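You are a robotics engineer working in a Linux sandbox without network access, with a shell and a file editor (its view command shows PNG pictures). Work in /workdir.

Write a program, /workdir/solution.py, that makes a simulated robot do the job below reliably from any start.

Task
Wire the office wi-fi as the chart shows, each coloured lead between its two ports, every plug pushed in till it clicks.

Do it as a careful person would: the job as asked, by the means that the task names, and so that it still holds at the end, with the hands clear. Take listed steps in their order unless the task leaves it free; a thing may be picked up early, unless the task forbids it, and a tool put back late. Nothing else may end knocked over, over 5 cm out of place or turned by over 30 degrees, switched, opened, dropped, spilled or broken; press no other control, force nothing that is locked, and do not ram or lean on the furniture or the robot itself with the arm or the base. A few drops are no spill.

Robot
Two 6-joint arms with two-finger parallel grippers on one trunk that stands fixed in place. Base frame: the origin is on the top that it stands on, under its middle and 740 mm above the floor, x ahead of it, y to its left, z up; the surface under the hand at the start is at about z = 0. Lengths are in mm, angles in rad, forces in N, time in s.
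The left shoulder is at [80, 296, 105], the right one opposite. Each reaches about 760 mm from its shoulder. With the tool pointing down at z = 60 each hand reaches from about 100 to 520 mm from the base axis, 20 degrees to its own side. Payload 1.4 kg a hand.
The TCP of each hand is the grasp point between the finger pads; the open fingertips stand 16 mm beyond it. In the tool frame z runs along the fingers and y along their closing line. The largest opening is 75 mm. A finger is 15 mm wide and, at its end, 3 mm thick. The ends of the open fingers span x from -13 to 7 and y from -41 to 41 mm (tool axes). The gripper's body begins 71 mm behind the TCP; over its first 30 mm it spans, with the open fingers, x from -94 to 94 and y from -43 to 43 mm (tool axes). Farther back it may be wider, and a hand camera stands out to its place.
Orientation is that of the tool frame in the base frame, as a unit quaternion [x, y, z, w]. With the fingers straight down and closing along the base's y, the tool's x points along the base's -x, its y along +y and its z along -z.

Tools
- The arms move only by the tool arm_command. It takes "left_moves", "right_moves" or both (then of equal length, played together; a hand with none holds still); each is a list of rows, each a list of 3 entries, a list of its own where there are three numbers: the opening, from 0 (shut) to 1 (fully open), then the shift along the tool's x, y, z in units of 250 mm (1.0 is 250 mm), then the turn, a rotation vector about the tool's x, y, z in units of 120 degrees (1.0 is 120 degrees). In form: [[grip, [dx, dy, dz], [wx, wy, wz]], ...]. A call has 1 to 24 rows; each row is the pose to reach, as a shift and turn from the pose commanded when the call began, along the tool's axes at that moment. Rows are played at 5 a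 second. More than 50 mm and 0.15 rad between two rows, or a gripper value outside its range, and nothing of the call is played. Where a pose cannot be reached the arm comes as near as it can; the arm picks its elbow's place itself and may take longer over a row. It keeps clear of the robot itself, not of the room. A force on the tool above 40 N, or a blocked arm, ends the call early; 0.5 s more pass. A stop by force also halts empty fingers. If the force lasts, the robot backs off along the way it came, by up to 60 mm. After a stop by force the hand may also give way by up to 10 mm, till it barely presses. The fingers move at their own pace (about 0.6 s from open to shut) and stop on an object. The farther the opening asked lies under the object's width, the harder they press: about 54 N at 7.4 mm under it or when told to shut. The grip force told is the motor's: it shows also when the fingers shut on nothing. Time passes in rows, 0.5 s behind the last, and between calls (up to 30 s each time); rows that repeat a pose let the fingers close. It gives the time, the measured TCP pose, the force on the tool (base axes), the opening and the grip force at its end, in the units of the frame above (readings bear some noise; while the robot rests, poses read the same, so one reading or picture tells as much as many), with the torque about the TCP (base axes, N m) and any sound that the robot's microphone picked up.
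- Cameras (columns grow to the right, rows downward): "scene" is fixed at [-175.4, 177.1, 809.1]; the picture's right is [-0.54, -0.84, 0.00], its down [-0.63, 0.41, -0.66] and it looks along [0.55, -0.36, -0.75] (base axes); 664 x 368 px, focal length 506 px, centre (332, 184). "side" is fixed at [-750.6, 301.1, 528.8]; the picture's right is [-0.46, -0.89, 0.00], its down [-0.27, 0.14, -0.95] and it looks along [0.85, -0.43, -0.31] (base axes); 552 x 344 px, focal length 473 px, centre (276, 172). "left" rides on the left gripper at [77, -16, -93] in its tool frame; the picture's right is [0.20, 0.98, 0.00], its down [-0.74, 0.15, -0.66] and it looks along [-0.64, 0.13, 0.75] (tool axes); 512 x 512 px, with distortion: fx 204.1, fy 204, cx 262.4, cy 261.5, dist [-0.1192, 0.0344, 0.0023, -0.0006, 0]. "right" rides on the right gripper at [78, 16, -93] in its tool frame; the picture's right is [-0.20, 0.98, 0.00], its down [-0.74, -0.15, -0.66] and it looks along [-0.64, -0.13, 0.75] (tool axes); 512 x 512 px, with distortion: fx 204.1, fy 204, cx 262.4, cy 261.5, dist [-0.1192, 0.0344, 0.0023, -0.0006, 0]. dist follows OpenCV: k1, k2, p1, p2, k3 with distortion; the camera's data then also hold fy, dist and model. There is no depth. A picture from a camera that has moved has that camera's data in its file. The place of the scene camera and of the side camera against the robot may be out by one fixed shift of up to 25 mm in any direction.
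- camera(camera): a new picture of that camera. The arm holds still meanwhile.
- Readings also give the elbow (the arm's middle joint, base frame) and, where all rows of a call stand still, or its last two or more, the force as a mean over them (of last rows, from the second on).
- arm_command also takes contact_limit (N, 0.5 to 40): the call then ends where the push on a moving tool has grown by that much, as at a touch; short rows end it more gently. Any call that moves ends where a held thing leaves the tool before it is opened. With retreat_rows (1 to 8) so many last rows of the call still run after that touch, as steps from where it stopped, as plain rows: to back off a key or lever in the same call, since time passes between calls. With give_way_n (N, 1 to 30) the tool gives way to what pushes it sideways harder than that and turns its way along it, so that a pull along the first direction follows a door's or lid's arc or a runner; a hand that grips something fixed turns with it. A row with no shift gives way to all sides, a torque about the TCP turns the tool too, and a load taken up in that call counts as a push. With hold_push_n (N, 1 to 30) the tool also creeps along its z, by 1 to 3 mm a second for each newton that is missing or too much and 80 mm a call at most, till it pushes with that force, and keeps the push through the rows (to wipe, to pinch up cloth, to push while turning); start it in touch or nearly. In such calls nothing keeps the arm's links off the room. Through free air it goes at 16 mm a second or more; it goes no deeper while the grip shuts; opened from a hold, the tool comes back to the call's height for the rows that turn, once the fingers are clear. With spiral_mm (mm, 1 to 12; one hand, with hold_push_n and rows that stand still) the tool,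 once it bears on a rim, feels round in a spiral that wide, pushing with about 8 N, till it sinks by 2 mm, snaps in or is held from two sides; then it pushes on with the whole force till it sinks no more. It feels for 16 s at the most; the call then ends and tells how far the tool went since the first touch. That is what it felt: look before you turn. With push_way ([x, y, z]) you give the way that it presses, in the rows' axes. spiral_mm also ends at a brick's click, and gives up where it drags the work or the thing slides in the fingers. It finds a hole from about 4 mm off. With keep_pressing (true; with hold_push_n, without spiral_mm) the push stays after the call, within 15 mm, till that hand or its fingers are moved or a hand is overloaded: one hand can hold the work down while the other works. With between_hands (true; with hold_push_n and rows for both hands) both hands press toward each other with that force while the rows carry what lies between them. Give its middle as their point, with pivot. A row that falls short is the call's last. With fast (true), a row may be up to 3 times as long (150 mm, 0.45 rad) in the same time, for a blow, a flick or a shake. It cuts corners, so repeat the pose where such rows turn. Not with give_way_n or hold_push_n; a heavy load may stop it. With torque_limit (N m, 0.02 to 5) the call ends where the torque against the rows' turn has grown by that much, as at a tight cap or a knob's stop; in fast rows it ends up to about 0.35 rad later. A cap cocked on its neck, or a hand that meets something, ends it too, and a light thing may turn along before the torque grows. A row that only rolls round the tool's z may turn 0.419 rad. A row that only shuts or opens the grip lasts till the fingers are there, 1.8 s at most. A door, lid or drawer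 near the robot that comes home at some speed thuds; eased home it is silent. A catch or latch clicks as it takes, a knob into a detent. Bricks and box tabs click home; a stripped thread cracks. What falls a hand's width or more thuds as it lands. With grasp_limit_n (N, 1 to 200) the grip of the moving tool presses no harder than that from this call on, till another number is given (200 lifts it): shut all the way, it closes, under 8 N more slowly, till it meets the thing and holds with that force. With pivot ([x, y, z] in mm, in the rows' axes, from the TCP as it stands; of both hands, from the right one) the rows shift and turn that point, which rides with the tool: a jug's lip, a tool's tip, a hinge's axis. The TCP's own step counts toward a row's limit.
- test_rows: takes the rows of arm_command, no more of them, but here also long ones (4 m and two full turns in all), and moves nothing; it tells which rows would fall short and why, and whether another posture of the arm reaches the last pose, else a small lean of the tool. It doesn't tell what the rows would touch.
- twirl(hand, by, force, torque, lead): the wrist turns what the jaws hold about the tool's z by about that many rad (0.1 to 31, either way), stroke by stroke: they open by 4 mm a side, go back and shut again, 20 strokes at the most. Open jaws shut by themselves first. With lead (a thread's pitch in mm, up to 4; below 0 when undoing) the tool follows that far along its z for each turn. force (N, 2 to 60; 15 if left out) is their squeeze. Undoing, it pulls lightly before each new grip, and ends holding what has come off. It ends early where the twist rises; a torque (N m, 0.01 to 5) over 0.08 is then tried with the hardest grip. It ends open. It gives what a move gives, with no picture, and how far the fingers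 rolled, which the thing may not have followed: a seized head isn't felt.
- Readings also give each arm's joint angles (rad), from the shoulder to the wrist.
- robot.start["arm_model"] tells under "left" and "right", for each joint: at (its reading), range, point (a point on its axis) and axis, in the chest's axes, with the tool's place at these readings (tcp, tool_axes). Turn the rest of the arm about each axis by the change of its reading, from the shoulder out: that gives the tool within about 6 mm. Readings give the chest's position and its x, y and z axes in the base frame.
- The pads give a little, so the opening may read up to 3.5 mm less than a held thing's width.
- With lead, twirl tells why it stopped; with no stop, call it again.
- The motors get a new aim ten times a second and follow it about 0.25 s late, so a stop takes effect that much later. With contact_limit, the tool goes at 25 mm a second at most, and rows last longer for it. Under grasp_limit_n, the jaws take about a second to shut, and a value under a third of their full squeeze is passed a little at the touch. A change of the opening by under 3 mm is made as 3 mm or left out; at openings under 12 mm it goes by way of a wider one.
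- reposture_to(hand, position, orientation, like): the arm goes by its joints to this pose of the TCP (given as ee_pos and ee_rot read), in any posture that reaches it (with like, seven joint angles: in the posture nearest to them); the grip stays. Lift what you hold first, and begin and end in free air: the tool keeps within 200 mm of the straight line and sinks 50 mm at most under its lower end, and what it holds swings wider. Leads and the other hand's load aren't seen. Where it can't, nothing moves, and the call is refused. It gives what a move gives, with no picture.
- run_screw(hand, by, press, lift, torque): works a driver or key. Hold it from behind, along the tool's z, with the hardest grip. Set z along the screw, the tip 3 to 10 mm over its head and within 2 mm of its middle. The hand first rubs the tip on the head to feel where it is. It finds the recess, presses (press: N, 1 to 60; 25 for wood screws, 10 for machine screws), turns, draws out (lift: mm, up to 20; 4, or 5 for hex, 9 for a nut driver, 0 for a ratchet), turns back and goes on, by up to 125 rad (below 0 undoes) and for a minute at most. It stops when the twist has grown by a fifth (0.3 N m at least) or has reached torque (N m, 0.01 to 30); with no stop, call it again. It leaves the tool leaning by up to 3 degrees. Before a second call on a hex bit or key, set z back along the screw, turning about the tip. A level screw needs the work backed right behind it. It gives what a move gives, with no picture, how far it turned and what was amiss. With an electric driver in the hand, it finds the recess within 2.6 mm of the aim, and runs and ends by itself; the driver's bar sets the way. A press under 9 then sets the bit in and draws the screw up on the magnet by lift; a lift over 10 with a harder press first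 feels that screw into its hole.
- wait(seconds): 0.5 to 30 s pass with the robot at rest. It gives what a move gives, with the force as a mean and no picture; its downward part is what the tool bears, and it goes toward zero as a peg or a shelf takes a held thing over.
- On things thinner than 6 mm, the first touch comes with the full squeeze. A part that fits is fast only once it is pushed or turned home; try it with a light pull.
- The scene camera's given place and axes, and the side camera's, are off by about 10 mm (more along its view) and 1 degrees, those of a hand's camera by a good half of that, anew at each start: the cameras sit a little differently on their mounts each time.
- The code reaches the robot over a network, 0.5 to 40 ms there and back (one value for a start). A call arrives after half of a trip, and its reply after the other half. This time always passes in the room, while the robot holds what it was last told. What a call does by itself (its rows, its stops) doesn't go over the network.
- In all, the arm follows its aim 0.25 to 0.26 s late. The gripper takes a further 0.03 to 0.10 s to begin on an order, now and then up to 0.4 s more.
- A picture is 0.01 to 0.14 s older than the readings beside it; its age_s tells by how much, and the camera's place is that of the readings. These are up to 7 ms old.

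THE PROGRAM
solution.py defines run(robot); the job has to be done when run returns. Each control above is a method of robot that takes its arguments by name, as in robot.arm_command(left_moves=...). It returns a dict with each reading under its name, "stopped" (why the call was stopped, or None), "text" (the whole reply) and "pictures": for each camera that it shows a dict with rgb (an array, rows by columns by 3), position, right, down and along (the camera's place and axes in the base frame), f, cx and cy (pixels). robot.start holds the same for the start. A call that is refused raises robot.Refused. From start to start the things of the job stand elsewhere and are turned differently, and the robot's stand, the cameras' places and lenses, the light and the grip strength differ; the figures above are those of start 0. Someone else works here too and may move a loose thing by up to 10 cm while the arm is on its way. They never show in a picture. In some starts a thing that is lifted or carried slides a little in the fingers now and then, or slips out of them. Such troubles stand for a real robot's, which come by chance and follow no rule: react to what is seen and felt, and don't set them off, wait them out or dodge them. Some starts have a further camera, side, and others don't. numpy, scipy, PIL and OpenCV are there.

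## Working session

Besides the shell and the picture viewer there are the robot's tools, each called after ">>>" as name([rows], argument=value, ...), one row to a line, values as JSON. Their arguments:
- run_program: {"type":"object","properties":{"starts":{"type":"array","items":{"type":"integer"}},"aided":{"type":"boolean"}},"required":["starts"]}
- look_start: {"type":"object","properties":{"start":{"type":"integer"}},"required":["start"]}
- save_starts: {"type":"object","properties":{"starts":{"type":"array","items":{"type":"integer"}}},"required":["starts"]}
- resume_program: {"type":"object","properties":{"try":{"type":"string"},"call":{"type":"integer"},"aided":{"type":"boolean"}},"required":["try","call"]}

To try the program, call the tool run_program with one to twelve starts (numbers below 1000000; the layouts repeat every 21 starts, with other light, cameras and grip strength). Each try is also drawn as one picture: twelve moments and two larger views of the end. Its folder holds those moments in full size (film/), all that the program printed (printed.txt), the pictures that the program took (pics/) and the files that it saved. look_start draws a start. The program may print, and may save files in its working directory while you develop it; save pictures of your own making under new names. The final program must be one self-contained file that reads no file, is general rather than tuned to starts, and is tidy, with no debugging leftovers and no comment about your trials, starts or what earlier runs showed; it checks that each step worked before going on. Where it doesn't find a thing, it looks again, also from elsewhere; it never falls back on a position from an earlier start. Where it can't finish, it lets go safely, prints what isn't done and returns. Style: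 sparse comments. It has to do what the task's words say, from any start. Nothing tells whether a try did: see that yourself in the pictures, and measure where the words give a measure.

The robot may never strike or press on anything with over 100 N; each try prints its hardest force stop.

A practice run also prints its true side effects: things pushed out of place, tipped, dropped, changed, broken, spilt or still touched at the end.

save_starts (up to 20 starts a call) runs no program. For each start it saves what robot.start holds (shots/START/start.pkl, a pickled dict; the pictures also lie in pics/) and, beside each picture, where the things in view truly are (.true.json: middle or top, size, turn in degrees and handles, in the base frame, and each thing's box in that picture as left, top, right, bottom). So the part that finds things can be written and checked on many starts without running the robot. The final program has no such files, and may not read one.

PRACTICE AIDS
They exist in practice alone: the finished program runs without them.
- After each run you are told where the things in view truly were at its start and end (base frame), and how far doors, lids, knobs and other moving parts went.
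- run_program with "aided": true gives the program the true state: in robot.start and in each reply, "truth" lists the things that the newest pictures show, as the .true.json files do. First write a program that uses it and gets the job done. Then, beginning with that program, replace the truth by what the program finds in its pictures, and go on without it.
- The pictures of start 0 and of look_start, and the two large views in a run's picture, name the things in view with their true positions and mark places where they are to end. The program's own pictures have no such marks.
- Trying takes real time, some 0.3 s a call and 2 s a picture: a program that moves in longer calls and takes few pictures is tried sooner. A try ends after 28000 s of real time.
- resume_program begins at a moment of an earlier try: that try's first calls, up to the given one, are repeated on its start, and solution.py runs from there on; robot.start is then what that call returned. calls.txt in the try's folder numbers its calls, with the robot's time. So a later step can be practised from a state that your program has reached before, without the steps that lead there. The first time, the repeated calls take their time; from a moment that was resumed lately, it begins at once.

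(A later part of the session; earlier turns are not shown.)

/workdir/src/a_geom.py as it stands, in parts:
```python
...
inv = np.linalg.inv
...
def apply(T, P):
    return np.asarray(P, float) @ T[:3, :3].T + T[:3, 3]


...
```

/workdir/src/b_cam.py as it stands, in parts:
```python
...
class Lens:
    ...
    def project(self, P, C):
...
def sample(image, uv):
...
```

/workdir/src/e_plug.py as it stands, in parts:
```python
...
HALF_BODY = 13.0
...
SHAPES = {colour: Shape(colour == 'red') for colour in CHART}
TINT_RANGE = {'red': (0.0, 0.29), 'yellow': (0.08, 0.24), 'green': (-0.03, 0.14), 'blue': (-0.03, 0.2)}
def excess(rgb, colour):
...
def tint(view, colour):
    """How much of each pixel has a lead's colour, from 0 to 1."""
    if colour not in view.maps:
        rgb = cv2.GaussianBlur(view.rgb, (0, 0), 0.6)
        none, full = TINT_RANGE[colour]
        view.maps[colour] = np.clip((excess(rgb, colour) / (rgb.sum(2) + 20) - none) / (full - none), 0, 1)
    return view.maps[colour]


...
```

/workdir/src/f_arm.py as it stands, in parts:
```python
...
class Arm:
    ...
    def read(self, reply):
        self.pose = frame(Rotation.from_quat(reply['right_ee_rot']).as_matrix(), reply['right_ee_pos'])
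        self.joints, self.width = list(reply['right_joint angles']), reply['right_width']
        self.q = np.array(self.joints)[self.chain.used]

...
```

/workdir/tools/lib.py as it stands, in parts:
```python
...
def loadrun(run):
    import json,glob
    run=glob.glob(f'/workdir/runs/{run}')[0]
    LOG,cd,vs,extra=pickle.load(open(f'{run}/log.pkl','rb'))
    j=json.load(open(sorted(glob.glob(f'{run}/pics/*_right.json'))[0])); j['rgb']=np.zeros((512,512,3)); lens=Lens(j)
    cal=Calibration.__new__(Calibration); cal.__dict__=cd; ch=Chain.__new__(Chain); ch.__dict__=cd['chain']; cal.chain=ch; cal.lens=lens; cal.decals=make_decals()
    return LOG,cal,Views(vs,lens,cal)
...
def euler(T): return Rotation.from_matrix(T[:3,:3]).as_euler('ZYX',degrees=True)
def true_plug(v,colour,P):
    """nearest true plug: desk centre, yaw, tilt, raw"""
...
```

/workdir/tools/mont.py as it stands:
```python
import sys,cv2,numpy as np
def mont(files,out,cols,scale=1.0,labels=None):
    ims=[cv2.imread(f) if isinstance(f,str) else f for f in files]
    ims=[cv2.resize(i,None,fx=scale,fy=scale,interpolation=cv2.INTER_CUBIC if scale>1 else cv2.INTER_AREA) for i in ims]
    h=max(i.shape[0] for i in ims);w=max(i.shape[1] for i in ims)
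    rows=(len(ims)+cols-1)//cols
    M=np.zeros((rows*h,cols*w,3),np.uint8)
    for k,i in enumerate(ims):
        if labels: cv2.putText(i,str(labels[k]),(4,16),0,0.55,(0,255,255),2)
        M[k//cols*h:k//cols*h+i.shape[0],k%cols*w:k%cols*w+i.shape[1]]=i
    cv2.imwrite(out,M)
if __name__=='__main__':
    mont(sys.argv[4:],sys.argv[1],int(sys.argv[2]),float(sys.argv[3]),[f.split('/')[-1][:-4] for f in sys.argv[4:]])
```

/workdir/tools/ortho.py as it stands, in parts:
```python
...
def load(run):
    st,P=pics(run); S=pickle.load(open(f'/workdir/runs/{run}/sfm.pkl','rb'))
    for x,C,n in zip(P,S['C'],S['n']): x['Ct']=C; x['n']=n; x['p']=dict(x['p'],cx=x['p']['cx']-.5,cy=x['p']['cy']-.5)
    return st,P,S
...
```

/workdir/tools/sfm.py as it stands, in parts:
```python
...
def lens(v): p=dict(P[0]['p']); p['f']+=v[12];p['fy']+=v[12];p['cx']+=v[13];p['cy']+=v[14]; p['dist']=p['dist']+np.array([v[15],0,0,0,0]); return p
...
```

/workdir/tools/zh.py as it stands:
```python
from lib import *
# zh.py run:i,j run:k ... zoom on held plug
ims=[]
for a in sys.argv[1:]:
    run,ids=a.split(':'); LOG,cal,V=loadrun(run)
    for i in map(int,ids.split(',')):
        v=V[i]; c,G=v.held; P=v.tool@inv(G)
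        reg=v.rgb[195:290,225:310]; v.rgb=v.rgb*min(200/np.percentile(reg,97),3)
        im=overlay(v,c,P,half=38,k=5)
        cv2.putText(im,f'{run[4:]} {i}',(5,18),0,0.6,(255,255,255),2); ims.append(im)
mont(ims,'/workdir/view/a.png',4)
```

View /workdir/view/a.png

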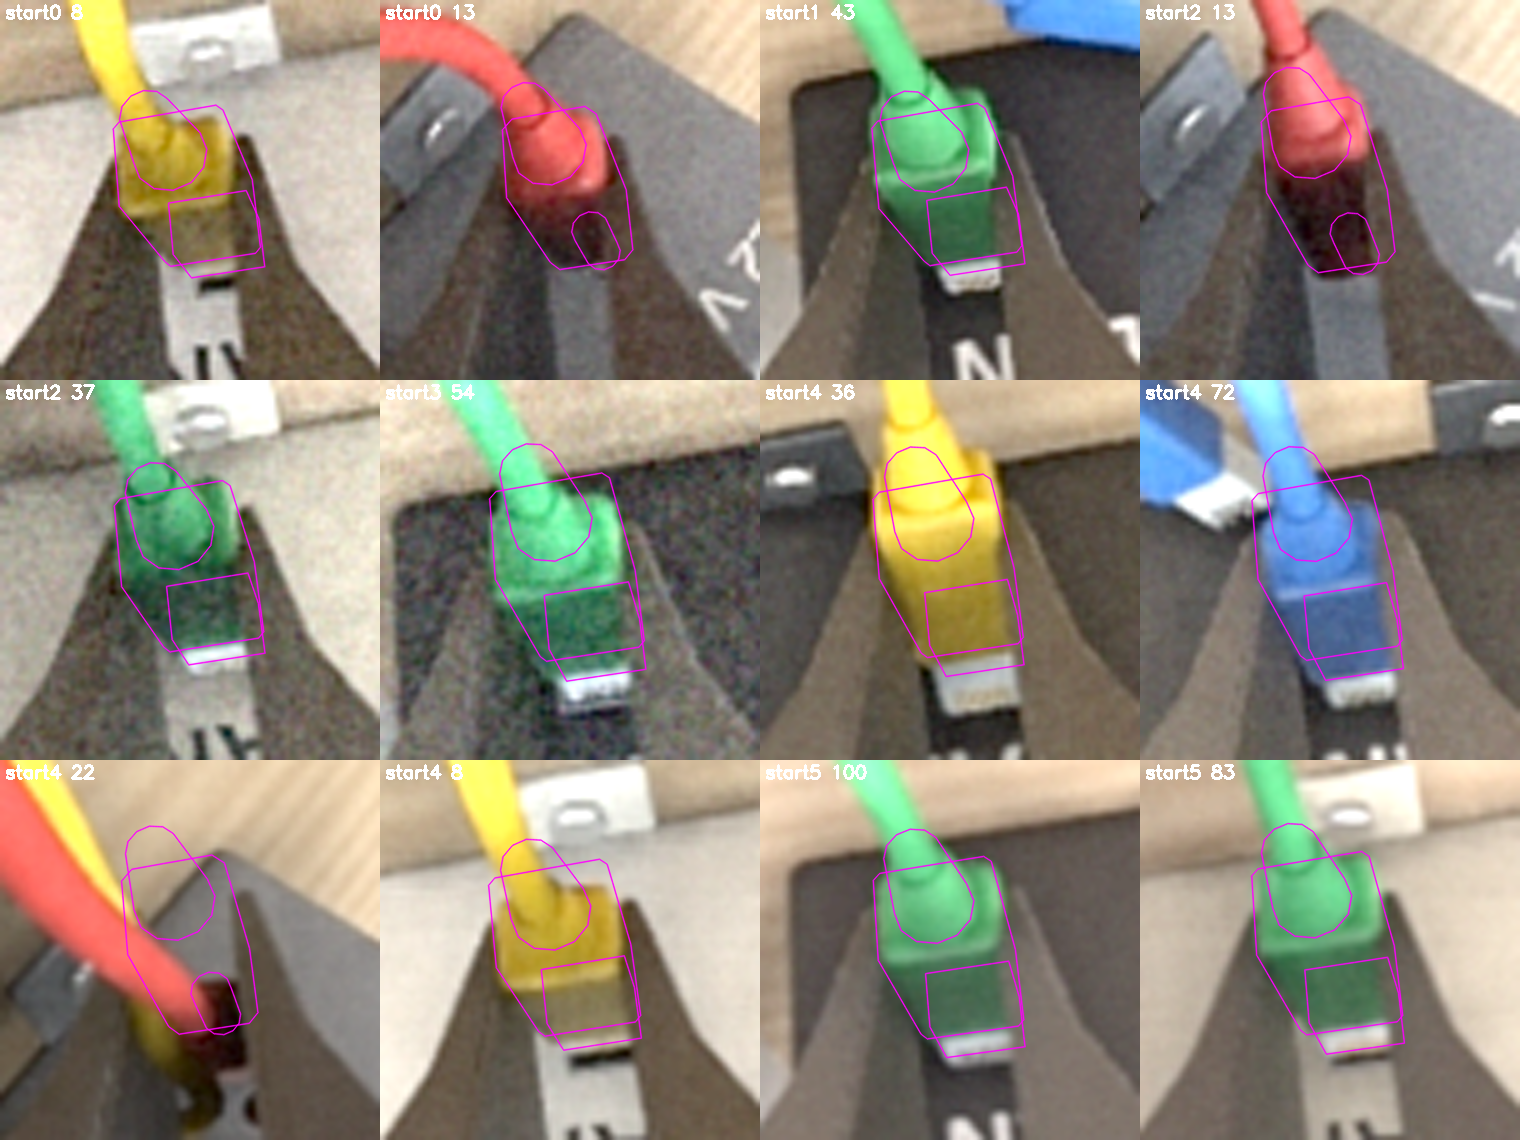

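```bash
cd /workdir/tools; cat > t10.py <<'EOF'
from lib import *
import glob,re
def fit_held(view, colour, P):
    rgb, half = cv2.GaussianBlur(view.rgb, (0, 0), 0.8), SHAPES[colour].half_width
    hue = np.minimum(excess(rgb, colour) / (rgb.sum(2) + 10) / TINT_RANGE[colour][1], 3)
    light = np.log(rgb.max(2) + 10)
    rise, pitch = np.meshgrid(np.arange(-6, 6.1, 0.25), np.radians(np.arange(-24, 24.1, 1)))
    cos, sin = np.cos(pitch)[..., None], np.sin(pitch)[..., None]

    def drop(image, x, across, z):
        below, above = (sample(image, view.lens.project(apply(P, np.stack(np.broadcast_arrays(
            x * cos + h * sin, np.array(across), h * cos - x * sin + rise[..., None]), -1)), view.C).reshape(len(rise), -1, 2))
                        for h in (z - 0.9, z + 0.9))
        return (below - above).reshape(*rise.shape, -1).mean(-1)

    front = drop(hue, HALF_BODY - 0.4, (-3, -1.5, 0, 1.5, 3), 5.8)
    heel = np.maximum(*(-drop(hue, 0.4 - HALF_BODY, side * (half - np.array([1.2, 1.8, 2.4])), -5.8) for side in (-1, 1)))
    ridge = drop(light, 0.8 - HALF_BODY, (-3, -1.5, 0, 1.5, 3), 6.3)
    parts = [np.tanh(np.maximum(a, 0) / s) for a, s in ((front, 0.8), (heel, 0.8), (ridge, 0.4))]
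    score = parts[0] + parts[1] + 0.6 * parts[2] - (rise / 12) ** 2 - (pitch / 0.8) ** 2
    k = np.unravel_index(score.argmax(), score.shape)
    return rise[k], np.degrees(pitch[k]), [p[k] for p in parts]
E=[]
for run in sorted(glob.glob('/workdir/runs/011*')):
    name=os.path.basename(run); LOG,cal,V=loadrun(name); last=-9
    for i,d in enumerate(V.vs):
        if not d.get('held'): continue
        c,G=d['held']; P=d['tool']@inv(G)
        if P[2,3]<30 or P[1,3]>-26: continue
        if i==last+1: last=i; continue
        last=i; v=V[i]; tp=true_plug(v,c,P)
        z,p,parts=fit_held(v,c,P)
        tilt=euler(P)[2]; tz=(tp[2]['centre'][2]-P[2,3]); tpi=90-tp[2]['tilt']-euler(P)[1]; k=np.cos(np.radians(tilt))
        print(name[4:],i,c[:3],'roll',round(tilt),f'z {z*k:5.2f} true {tz:5.1f} | pitch {p*k:5.1f} true {tpi:5.1f}',np.round(parts,2), 'dy',round(tp[1][1]-P[1,3],1))
        if abs(tz)<5: E.append((c=='red',z*k-tz,p*k-tpi,tz,tpi))
E=np.array(E)
for r in (0,1): print(E[E[:,0]==r].mean(0),E[E[:,0]==r].std(0))
EOF
python t10.py
```

```text
start0 8 yel roll 0 z  0.75 true   0.4 | pitch   3.0 true   1.8 [0.29 0.69 0.58] dy 4.0
start0 13 red roll 45 z  0.00 true   1.5 | pitch   2.1 true   0.0 [0.3  0.72 0.75] dy 1.5
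start0 30 red roll 1 z  0.00 true   0.1 | pitch   0.0 true  -1.4 [0.41 0.7  0.73] dy 1.8
start0 35 gre roll 0 z -0.75 true  -0.5 | pitch   1.0 true  -0.4 [0.62 0.91 0.67] dy 0.3
start0 47 blu roll 0 z -3.00 true  -0.1 | pitch -12.0 true   0.2 [0.49 0.79 0.19] dy 2.4
start1 8 yel roll 0 z -0.25 true  -0.2 | pitch   0.0 true  -0.3 [0.36 0.72 0.74] dy 5.5
start1 13 red roll 45 z -0.53 true   0.1 | pitch   2.1 true  -0.1 [0.48 0.74 0.7 ] dy 5.6
start1 18 yel roll 0 z -0.75 true   0.5 | pitch  -1.0 true   0.1 [0.54 0.65 0.69] dy 6.2
start1 23 red roll 0 z -0.50 true   0.0 | pitch   0.0 true  -0.3 [0.35 0.73 0.78] dy 4.9
start1 28 gre roll 0 z  1.75 true   1.4 | pitch   4.0 true   3.1 [0.59 0.89 0.23] dy 7.3
start1 43 gre roll 0 z -1.50 true  -0.4 | pitch  -7.0 true  -7.9 [0.74 0.88 0.64] dy 4.4
start2 8 yel roll 0 z  0.00 true   0.6 | pitch   2.0 true   0.7 [0.36 0.73 0.36] dy 6.2
start2 13 red roll 45 z -0.53 true  -1.0 | pitch  -5.6 true -11.3 [0.66 0.57 0.89] dy 7.3
start2 20 red roll 45 z  0.00 true   1.1 | pitch   4.2 true   1.8 [0.16 0.73 0.76] dy 4.6
start2 25 yel roll 0 z -0.25 true  -0.2 | pitch   0.0 true   0.2 [0.53 0.76 0.75] dy 6.2
start2 37 gre roll 0 z -0.25 true  -0.5 | pitch   0.0 true  -3.9 [0.67 0.87 0.29] dy 1.5
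start2 42 blu roll -1 z  0.50 true   0.8 | pitch  -2.0 true  -1.2 [0.72 0.92 0.63] dy 6.5
start2 57 gre roll 0 z -0.25 true   1.0 | pitch   1.0 true   1.9 [0.43 0.9  0.62] dy 3.0
start3 8 yel roll 0 z -0.25 true -30.1 | pitch  -1.0 true  -0.3 [0.57 0.8  0.76] dy 6.7
start3 13 red roll 45 z -0.18 true  -0.5 | pitch   2.1 true  -0.1 [0.41 0.75 0.67] dy 7.5
start3 24 red roll 0 z  0.50 true   1.0 | pitch   1.0 true   2.1 [0.44 0.72 0.72] dy 4.6
start3 32 gre roll 1 z -0.50 true  -0.1 | pitch  -1.0 true  -2.9 [0.71 0.78 0.48] dy 2.6
start3 37 blu roll 0 z  0.00 true   0.2 | pitch   2.0 true   0.8 [0.68 0.72 0.7 ] dy 6.3
start3 54 gre roll 0 z  2.00 true   3.5 | pitch   0.0 true   0.0 [0.64 0.84 0.65] dy 5.6
start4 8 yel roll 0 z  4.00 true   1.9 | pitch  -5.0 true   3.8 [0.24 0.73 0.74] dy 9.5
start4 13 red roll 45 z  1.59 true   1.5 | pitch   1.4 true  -1.3 [0.5  0.75 0.6 ] dy 7.4
start4 23 red roll 45 z  3.36 true   4.7 | pitch   9.9 true  12.8 [0.32 0.82 0.84] dy 16.6
start4 25 red roll 45 z  3.71 true   4.5 | pitch  11.3 true  12.8 [0.3  0.84 0.87] dy 17.0
start4 36 yel roll 0 z -1.50 true  -1.1 | pitch -15.0 true -17.3 [0.67 0.55 0.34] dy 8.2
start4 43 yel roll 0 z -0.50 true  -0.1 | pitch   0.0 true   0.7 [0.36 0.64 0.86] dy 9.5
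start4 48 red roll 45 z  0.35 true   1.1 | pitch   2.8 true   1.0 [0.39 0.78 0.7 ] dy 5.9
start4 54 red roll 0 z  0.25 true   0.2 | pitch   1.0 true   1.1 [0.35 0.67 0.75] dy 7.7
start4 62 gre roll 0 z  0.50 true   0.7 | pitch  -1.0 true  -2.1 [0.63 0.9  0.53] dy 9.1
start4 67 gre roll 0 z  0.25 true  -0.6 | pitch   1.0 true  -0.1 [0.48 0.9  0.6 ] dy 8.7
start4 72 blu roll 0 z  3.00 true   2.0 | pitch  -1.0 true  -2.0 [0.63 0.71 0.67] dy 12.9
start4 79 blu roll 0 z  0.00 true   0.0 | pitch   2.0 true   0.4 [0.52 0.7  0.54] dy 8.3
start4 84 blu roll 0 z  0.00 true   0.0 | pitch   0.0 true  -0.1 [0.59 0.73 0.71] dy 8.9
start4 89 gre roll 0 z -1.00 true  -0.0 | pitch   0.0 true   0.1 [0.62 0.91 0.71] dy 7.1
start5 8 yel roll 0 z -0.50 true  -0.4 | pitch   0.0 true   0.6 [0.54 0.64 0.7 ] dy 9.7
start5 13 red roll 45 z  0.00 true   0.2 | pitch   1.4 true  -0.2 [0.33 0.7  0.57] dy 6.1
start5 78 red roll 0 z -0.25 true   0.4 | pitch   0.0 true  -0.6 [0.43 0.7  0.72] dy 5.7
start5 83 gre roll 0 z -0.50 true  -0.1 | pitch   1.0 true   0.1 [0.66 0.87 0.68] dy 12.5
start5 100 gre roll 0 z -0.25 true   0.4 | pitch   1.0 true   0.2 [0.61 0.9  0.7 ] dy 11.3
[ 0.   -0.31 -0.13  0.35 -0.87] [0.   0.9  3.15 0.96 3.88]
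[ 1.   -0.48  1.17  1.    1.09] [0.   0.58 1.98 1.58 5.48]
```

```bash
cd /workdir/tools; python - <<'EOF'
s=open('t10.py').read()
s=s.replace("""    heel = np.max""","""    if not SHAPES[colour].barrel:
        front = 0.7 * front - 1.0 * drop(np.log(rgb.min(2) + 20), HALF_BODY - 0.4, (-3, -1.5, 0, 1.5, 3), 5.8)
    heel = np.max""")
s=s.replace("print(name[4:],i,","if abs(z*k-tz)>1.2 or abs(p*k-tpi)>2.5: print(name[4:],i,")
open('t10.py','w').write(s)
EOF
python t10.py; python zh.py 011_start0:47 011_start4:8 011_start2:37,13
```

```text
start0 8 yel roll 0 z  3.25 true   0.4 | pitch  -9.0 true   1.8 [0.67 0.7  0.69] dy 4.0
start0 13 red roll 45 z  0.00 true   1.5 | pitch   2.1 true   0.0 [0.3  0.72 0.75] dy 1.5
start0 47 blu roll 0 z -2.75 true  -0.1 | pitch -13.0 true   0.2 [0.77 0.76 0.19] dy 2.4
start1 18 yel roll 0 z -0.75 true   0.5 | pitch   0.0 true   0.1 [0.73 0.63 0.74] dy 6.2
start2 13 red roll 45 z -0.53 true  -1.0 | pitch  -5.6 true -11.3 [0.66 0.57 0.89] dy 7.3
start2 37 gre roll 0 z -0.25 true  -0.5 | pitch  -1.0 true  -3.9 [0.9  0.87 0.3 ] dy 1.5
start2 57 gre roll 0 z -0.25 true   1.0 | pitch   1.0 true   1.9 [0.77 0.9  0.62] dy 3.0
start3 8 yel roll 0 z -0.25 true -30.1 | pitch  -1.0 true  -0.3 [0.82 0.8  0.76] dy 6.7
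start3 54 gre roll 0 z  2.00 true   3.5 | pitch   0.0 true   0.0 [0.86 0.84 0.65] dy 5.6
start4 8 yel roll 0 z  4.25 true   1.9 | pitch  -6.0 true   3.8 [0.78 0.74 0.74] dy 9.5
start4 13 red roll 45 z  1.59 true   1.5 | pitch   1.4 true  -1.3 [0.5  0.75 0.6 ] dy 7.4
start4 23 red roll 45 z  3.36 true   4.7 | pitch   9.9 true  12.8 [0.32 0.82 0.84] dy 16.6
start4 67 gre roll 0 z  2.50 true  -0.6 | pitch -10.0 true  -0.1 [0.68 0.93 0.7 ] dy 8.7
[ 0.   -0.08 -1.16  0.35 -0.87] [0.   1.21 4.19 0.96 3.88]
[ 1.   -0.48  1.17  1.    1.09] [0.   0.58 1.98 1.58 5.48]
```

View /workdir/view/a.png

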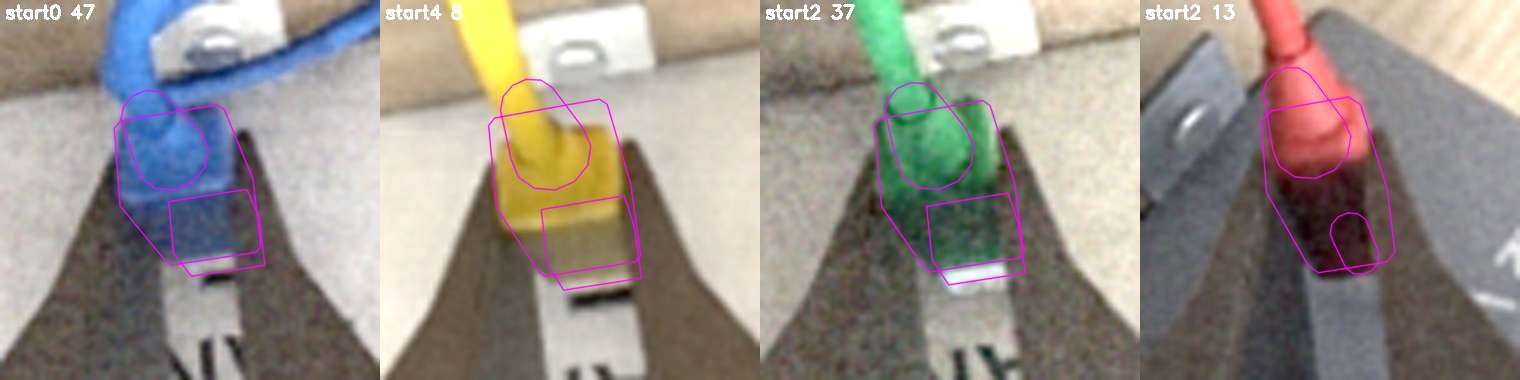

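```bash
cd /workdir/tools; python - <<'EOF'
s=open('t10.py').read()
i=s.index('def fit_held'); j=s.index('E=[]')
s=s[:i]+'''def fit_held(view, colour, P):
    rgb, half = cv2.GaussianBlur(view.rgb, (0, 0), 0.8), SHAPES[colour].half_width
    hue = np.maximum(excess(rgb, colour) / (rgb.sum(2) + 30) / TINT_RANGE[colour][1], 0)
    light = np.log(rgb.max(2) + 10)
    rise, pitch = np.meshgrid(np.arange(-6, 6.1, 0.25), np.radians(np.arange(-24, 24.1, 1)))
    cos, sin = np.cos(pitch)[..., None], np.sin(pitch)[..., None]

    def line(image, x, across, z):
        points = np.stack(np.broadcast_arrays(x * cos + z * sin, across, z * cos - x * sin + rise[..., None]), -1)
        uv = view.lens.project(apply(P, points), view.C)
        return sample(image, uv.reshape(len(rise), -1, 2)).reshape(uv.shape[:-1]).mean(-1)

    def border(x, across, z):
        inner = np.min([line(hue, x, across, z - np.sign(z) * d) for d in (0.9, 2.2, 3.5)], 0)
        outer = line(hue, x, across, z + np.sign(z) * 0.9)
        return np.maximum(inner - outer, 0) / (inner + 0.15)

    middle = np.linspace(-3, 3, 5)
    front = border(HALF_BODY - 0.4, middle, 5.8)
    heel = np.maximum(*(border(0.4 - HALF_BODY, side * (half - np.array([1.2, 1.8, 2.4])), -5.8) for side in (-1, 1)))
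    ridge = np.tanh(2.5 * np.maximum(line(light, 0.8 - HALF_BODY, middle, 5.4) - line(light, 0.8 - HALF_BODY, middle, 7.2), 0))
    parts = front, heel, ridge
    score = front + heel + 0.7 * ridge - (rise / 12) ** 2 - (pitch / 0.8) ** 2
    k = np.unravel_index(score.argmax(), score.shape)
    return rise[k], np.degrees(pitch[k]), [p[k] for p in parts]
'''+s[j:]
s=s.replace("E.append((c=='red',z*k-tz,p*k-tpi,tz,tpi))","E.append((c=='red',z*k-tz,p*k-tpi,tz,tpi,*parts))")
open('t10.py','w').write(s)
EOF
python t10.py
```

```text
start0 13 red roll 45 z -0.18 true   1.5 | pitch   0.7 true   0.0 [0.37 0.66 0.82] dy 1.5
start2 13 red roll 45 z -0.53 true  -1.0 | pitch  -7.1 true -11.3 [0.68 0.48 0.9 ] dy 7.3
start2 57 gre roll 0 z  0.00 true   1.0 | pitch  -1.0 true   1.9 [0.49 0.82 0.64] dy 3.0
start3 8 yel roll 0 z  0.00 true -30.1 | pitch  -3.0 true  -0.3 [0.68 0.78 0.7 ] dy 6.7
start3 54 gre roll 0 z  2.00 true   3.5 | pitch   0.0 true   0.0 [0.7  0.79 0.65] dy 5.6
start4 8 yel roll 0 z  3.75 true   1.9 | pitch  -5.0 true   3.8 [0.37 0.67 0.76] dy 9.5
start4 23 red roll 45 z  3.18 true   4.7 | pitch   9.2 true  12.8 [0.22 0.81 0.79] dy 16.6
start4 72 blu roll 0 z  3.25 true   2.0 | pitch  -2.0 true  -2.0 [0.66 0.75 0.67] dy 12.9
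[ 0.   -0.09 -1.13  0.35 -0.87  0.6   0.72  0.63] [0.   0.69 1.7  0.96 3.88 0.11 0.15 0.13]
[ 1.   -0.52 -0.33  1.    1.09  0.44  0.69  0.77] [0.   0.64 1.78 1.58 5.48 0.14 0.07 0.06]
```

```bash
cd /workdir/tools; python - <<'EOF'
s=open('t10.py').read()
s=s.replace("hue = np.maximum(excess(rgb, colour) / (rgb.sum(2) + 30) / TINT_RANGE[colour][1], 0)","none, full = TINT_RANGE[colour]\n    hue = np.maximum(excess(rgb, colour) / (rgb.sum(2) + 30) - max(none, 0) * 0.7, 0) / full")
s=s.replace("middle, 5.8)","middle, 6.0)").replace("-5.8) for","-6.0) for")
open('t10.py','w').write(s)
EOF
python t10.py
```

```text
start0 13 red roll 45 z -0.18 true   1.5 | pitch   1.4 true   0.0 [0.37 0.66 0.81] dy 1.5
start2 13 red roll 45 z -0.71 true  -1.0 | pitch  -7.1 true -11.3 [0.68 0.51 0.9 ] dy 7.3
start3 8 yel roll 0 z -0.25 true -30.1 | pitch   0.0 true  -0.3 [0.65 0.78 0.79] dy 6.7
start3 54 gre roll 0 z  2.00 true   3.5 | pitch   1.0 true   0.0 [0.71 0.8  0.69] dy 5.6
start4 23 red roll 45 z  3.01 true   4.7 | pitch  10.6 true  12.8 [0.21 0.81 0.82] dy 16.6
start4 72 blu roll 0 z  3.25 true   2.0 | pitch  -2.0 true  -2.0 [0.67 0.72 0.67] dy 12.9
[ 0.   -0.2   0.28  0.35 -0.87  0.62  0.75  0.62] [0.   0.57 1.07 0.96 3.88 0.09 0.13 0.15]
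[ 1.   -0.58  0.25  1.    1.09  0.45  0.69  0.77] [0.   0.65 1.59 1.58 5.48 0.14 0.07 0.06]
```

```bash
cd /workdir/tools; cat > t11.py <<'EOF'
import re,glob,pickle
for run in sorted(glob.glob('/workdir/runs/011*')):
    LOG=pickle.load(open(run+'/log.pkl','rb'))[0]
    out=[]
    for l in open(run+'/notes.txt'):
        m=re.match(r'\[(\d+)\]\s+tip \[(.*?)\]',l)
        if m:
            n=len(LOG[int(m[1])-1][1].get('right_moves',[])); y=float(m[2].split()[1])
            if y>-4 or n==23: out.append(f'{y:.1f}'+('p' if n<23 else ''))
        if 'SEATED' in l: out.append('|')
        if 'SETBACK' in l and ('socket' in l or 'click' in l): out.append('X')
    print(run[-6:],' '.join(out))
EOF
python t11.py; grep -ho "heard.*" ../runs/011*/notes.txt | sort | uniq -c
```

```text
start0 7.6 12.1p | 6.6 10.1p | 4.8p 7.7p | 9.0 13.4p | 1.1 8.2 13.6p |
start1 8.2 13.2p | 5.3 9.8p | 7.3 11.3p | 4.9p 8.5p | -0.0 3.1 -3.7p 2.7 4.8 5.6p 6.2p 12.5p | 1.1 1.9 2.0 4.3 5.0p 4.9p 7.3p 5.6p 5.3p 10.9p |
start2 7.0 12.3p | -0.2 0.2 -3.6p -0.3 -1.0 -0.7 0.5 -0.1 -0.5 X 6.5 10.4p | 6.1 9.3p | 7.3 8.7p 14.0p | 5.1p 10.0p | 8.3 13.6p |
start3 7.7 11.7p | 6.2 10.6p | 5.1p 8.6p | 7.8 9.0p 14.1p | 8.0 12.7p | 1.3 1.3 1.2 1.0 1.1 0.5 0.8 8.5 13.2p |
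start4 5.7 4.7p 4.2p 9.6p | -0.4 -1.0 -0.5 -0.6 -0.4 0.1 -1.3 -2.2 X X 2.2p 1.2p 0.7p 3.0 1.2 1.4 1.0p 3.5 X 7.0 11.6p | -3.7p 4.8 10.8p | 4.0 7.4p | 3.5 -3.8p 4.5 5.0p 8.3p 8.2p 8.1p 9.2p 8.8 8.0p 2.3p X 8.0 13.5p | 3.6 3.7 3.1p 2.9 3.1 3.6p 1.4p 2.7 X -3.6p 8.0 13.4p | 7.8 12.3p | 1.4 1.7 1.5 1.6 1.3 8.5 13.1p |
start5 6.8 10.6p | 5.2 9.7p | 5.2 8.9p | 1.1 8.5 11.5p 11.7p 13.2p | -0.7 7.1 12.0p |
      1 heard: pop
     24 heard: snap
      1 heard: snap stopped in row 12 (right hand): the arm was blocked; the commanded pose is now the measured one
      1 heard: snap stopped in row 13 (right hand): the arm was blocked (hand on something outside); the commanded pose is now the measured one
      1 heard: snap stopped in row 14 (right hand): the arm was blocked; the commanded pose is now the measured one
      2 heard: snap stopped in row 8 (right hand): the arm was blocked; the commanded pose is now the measured one
      7 heard: snap stopped in row 9 (right hand): the arm was blocked; the commanded pose is now the measured one
```

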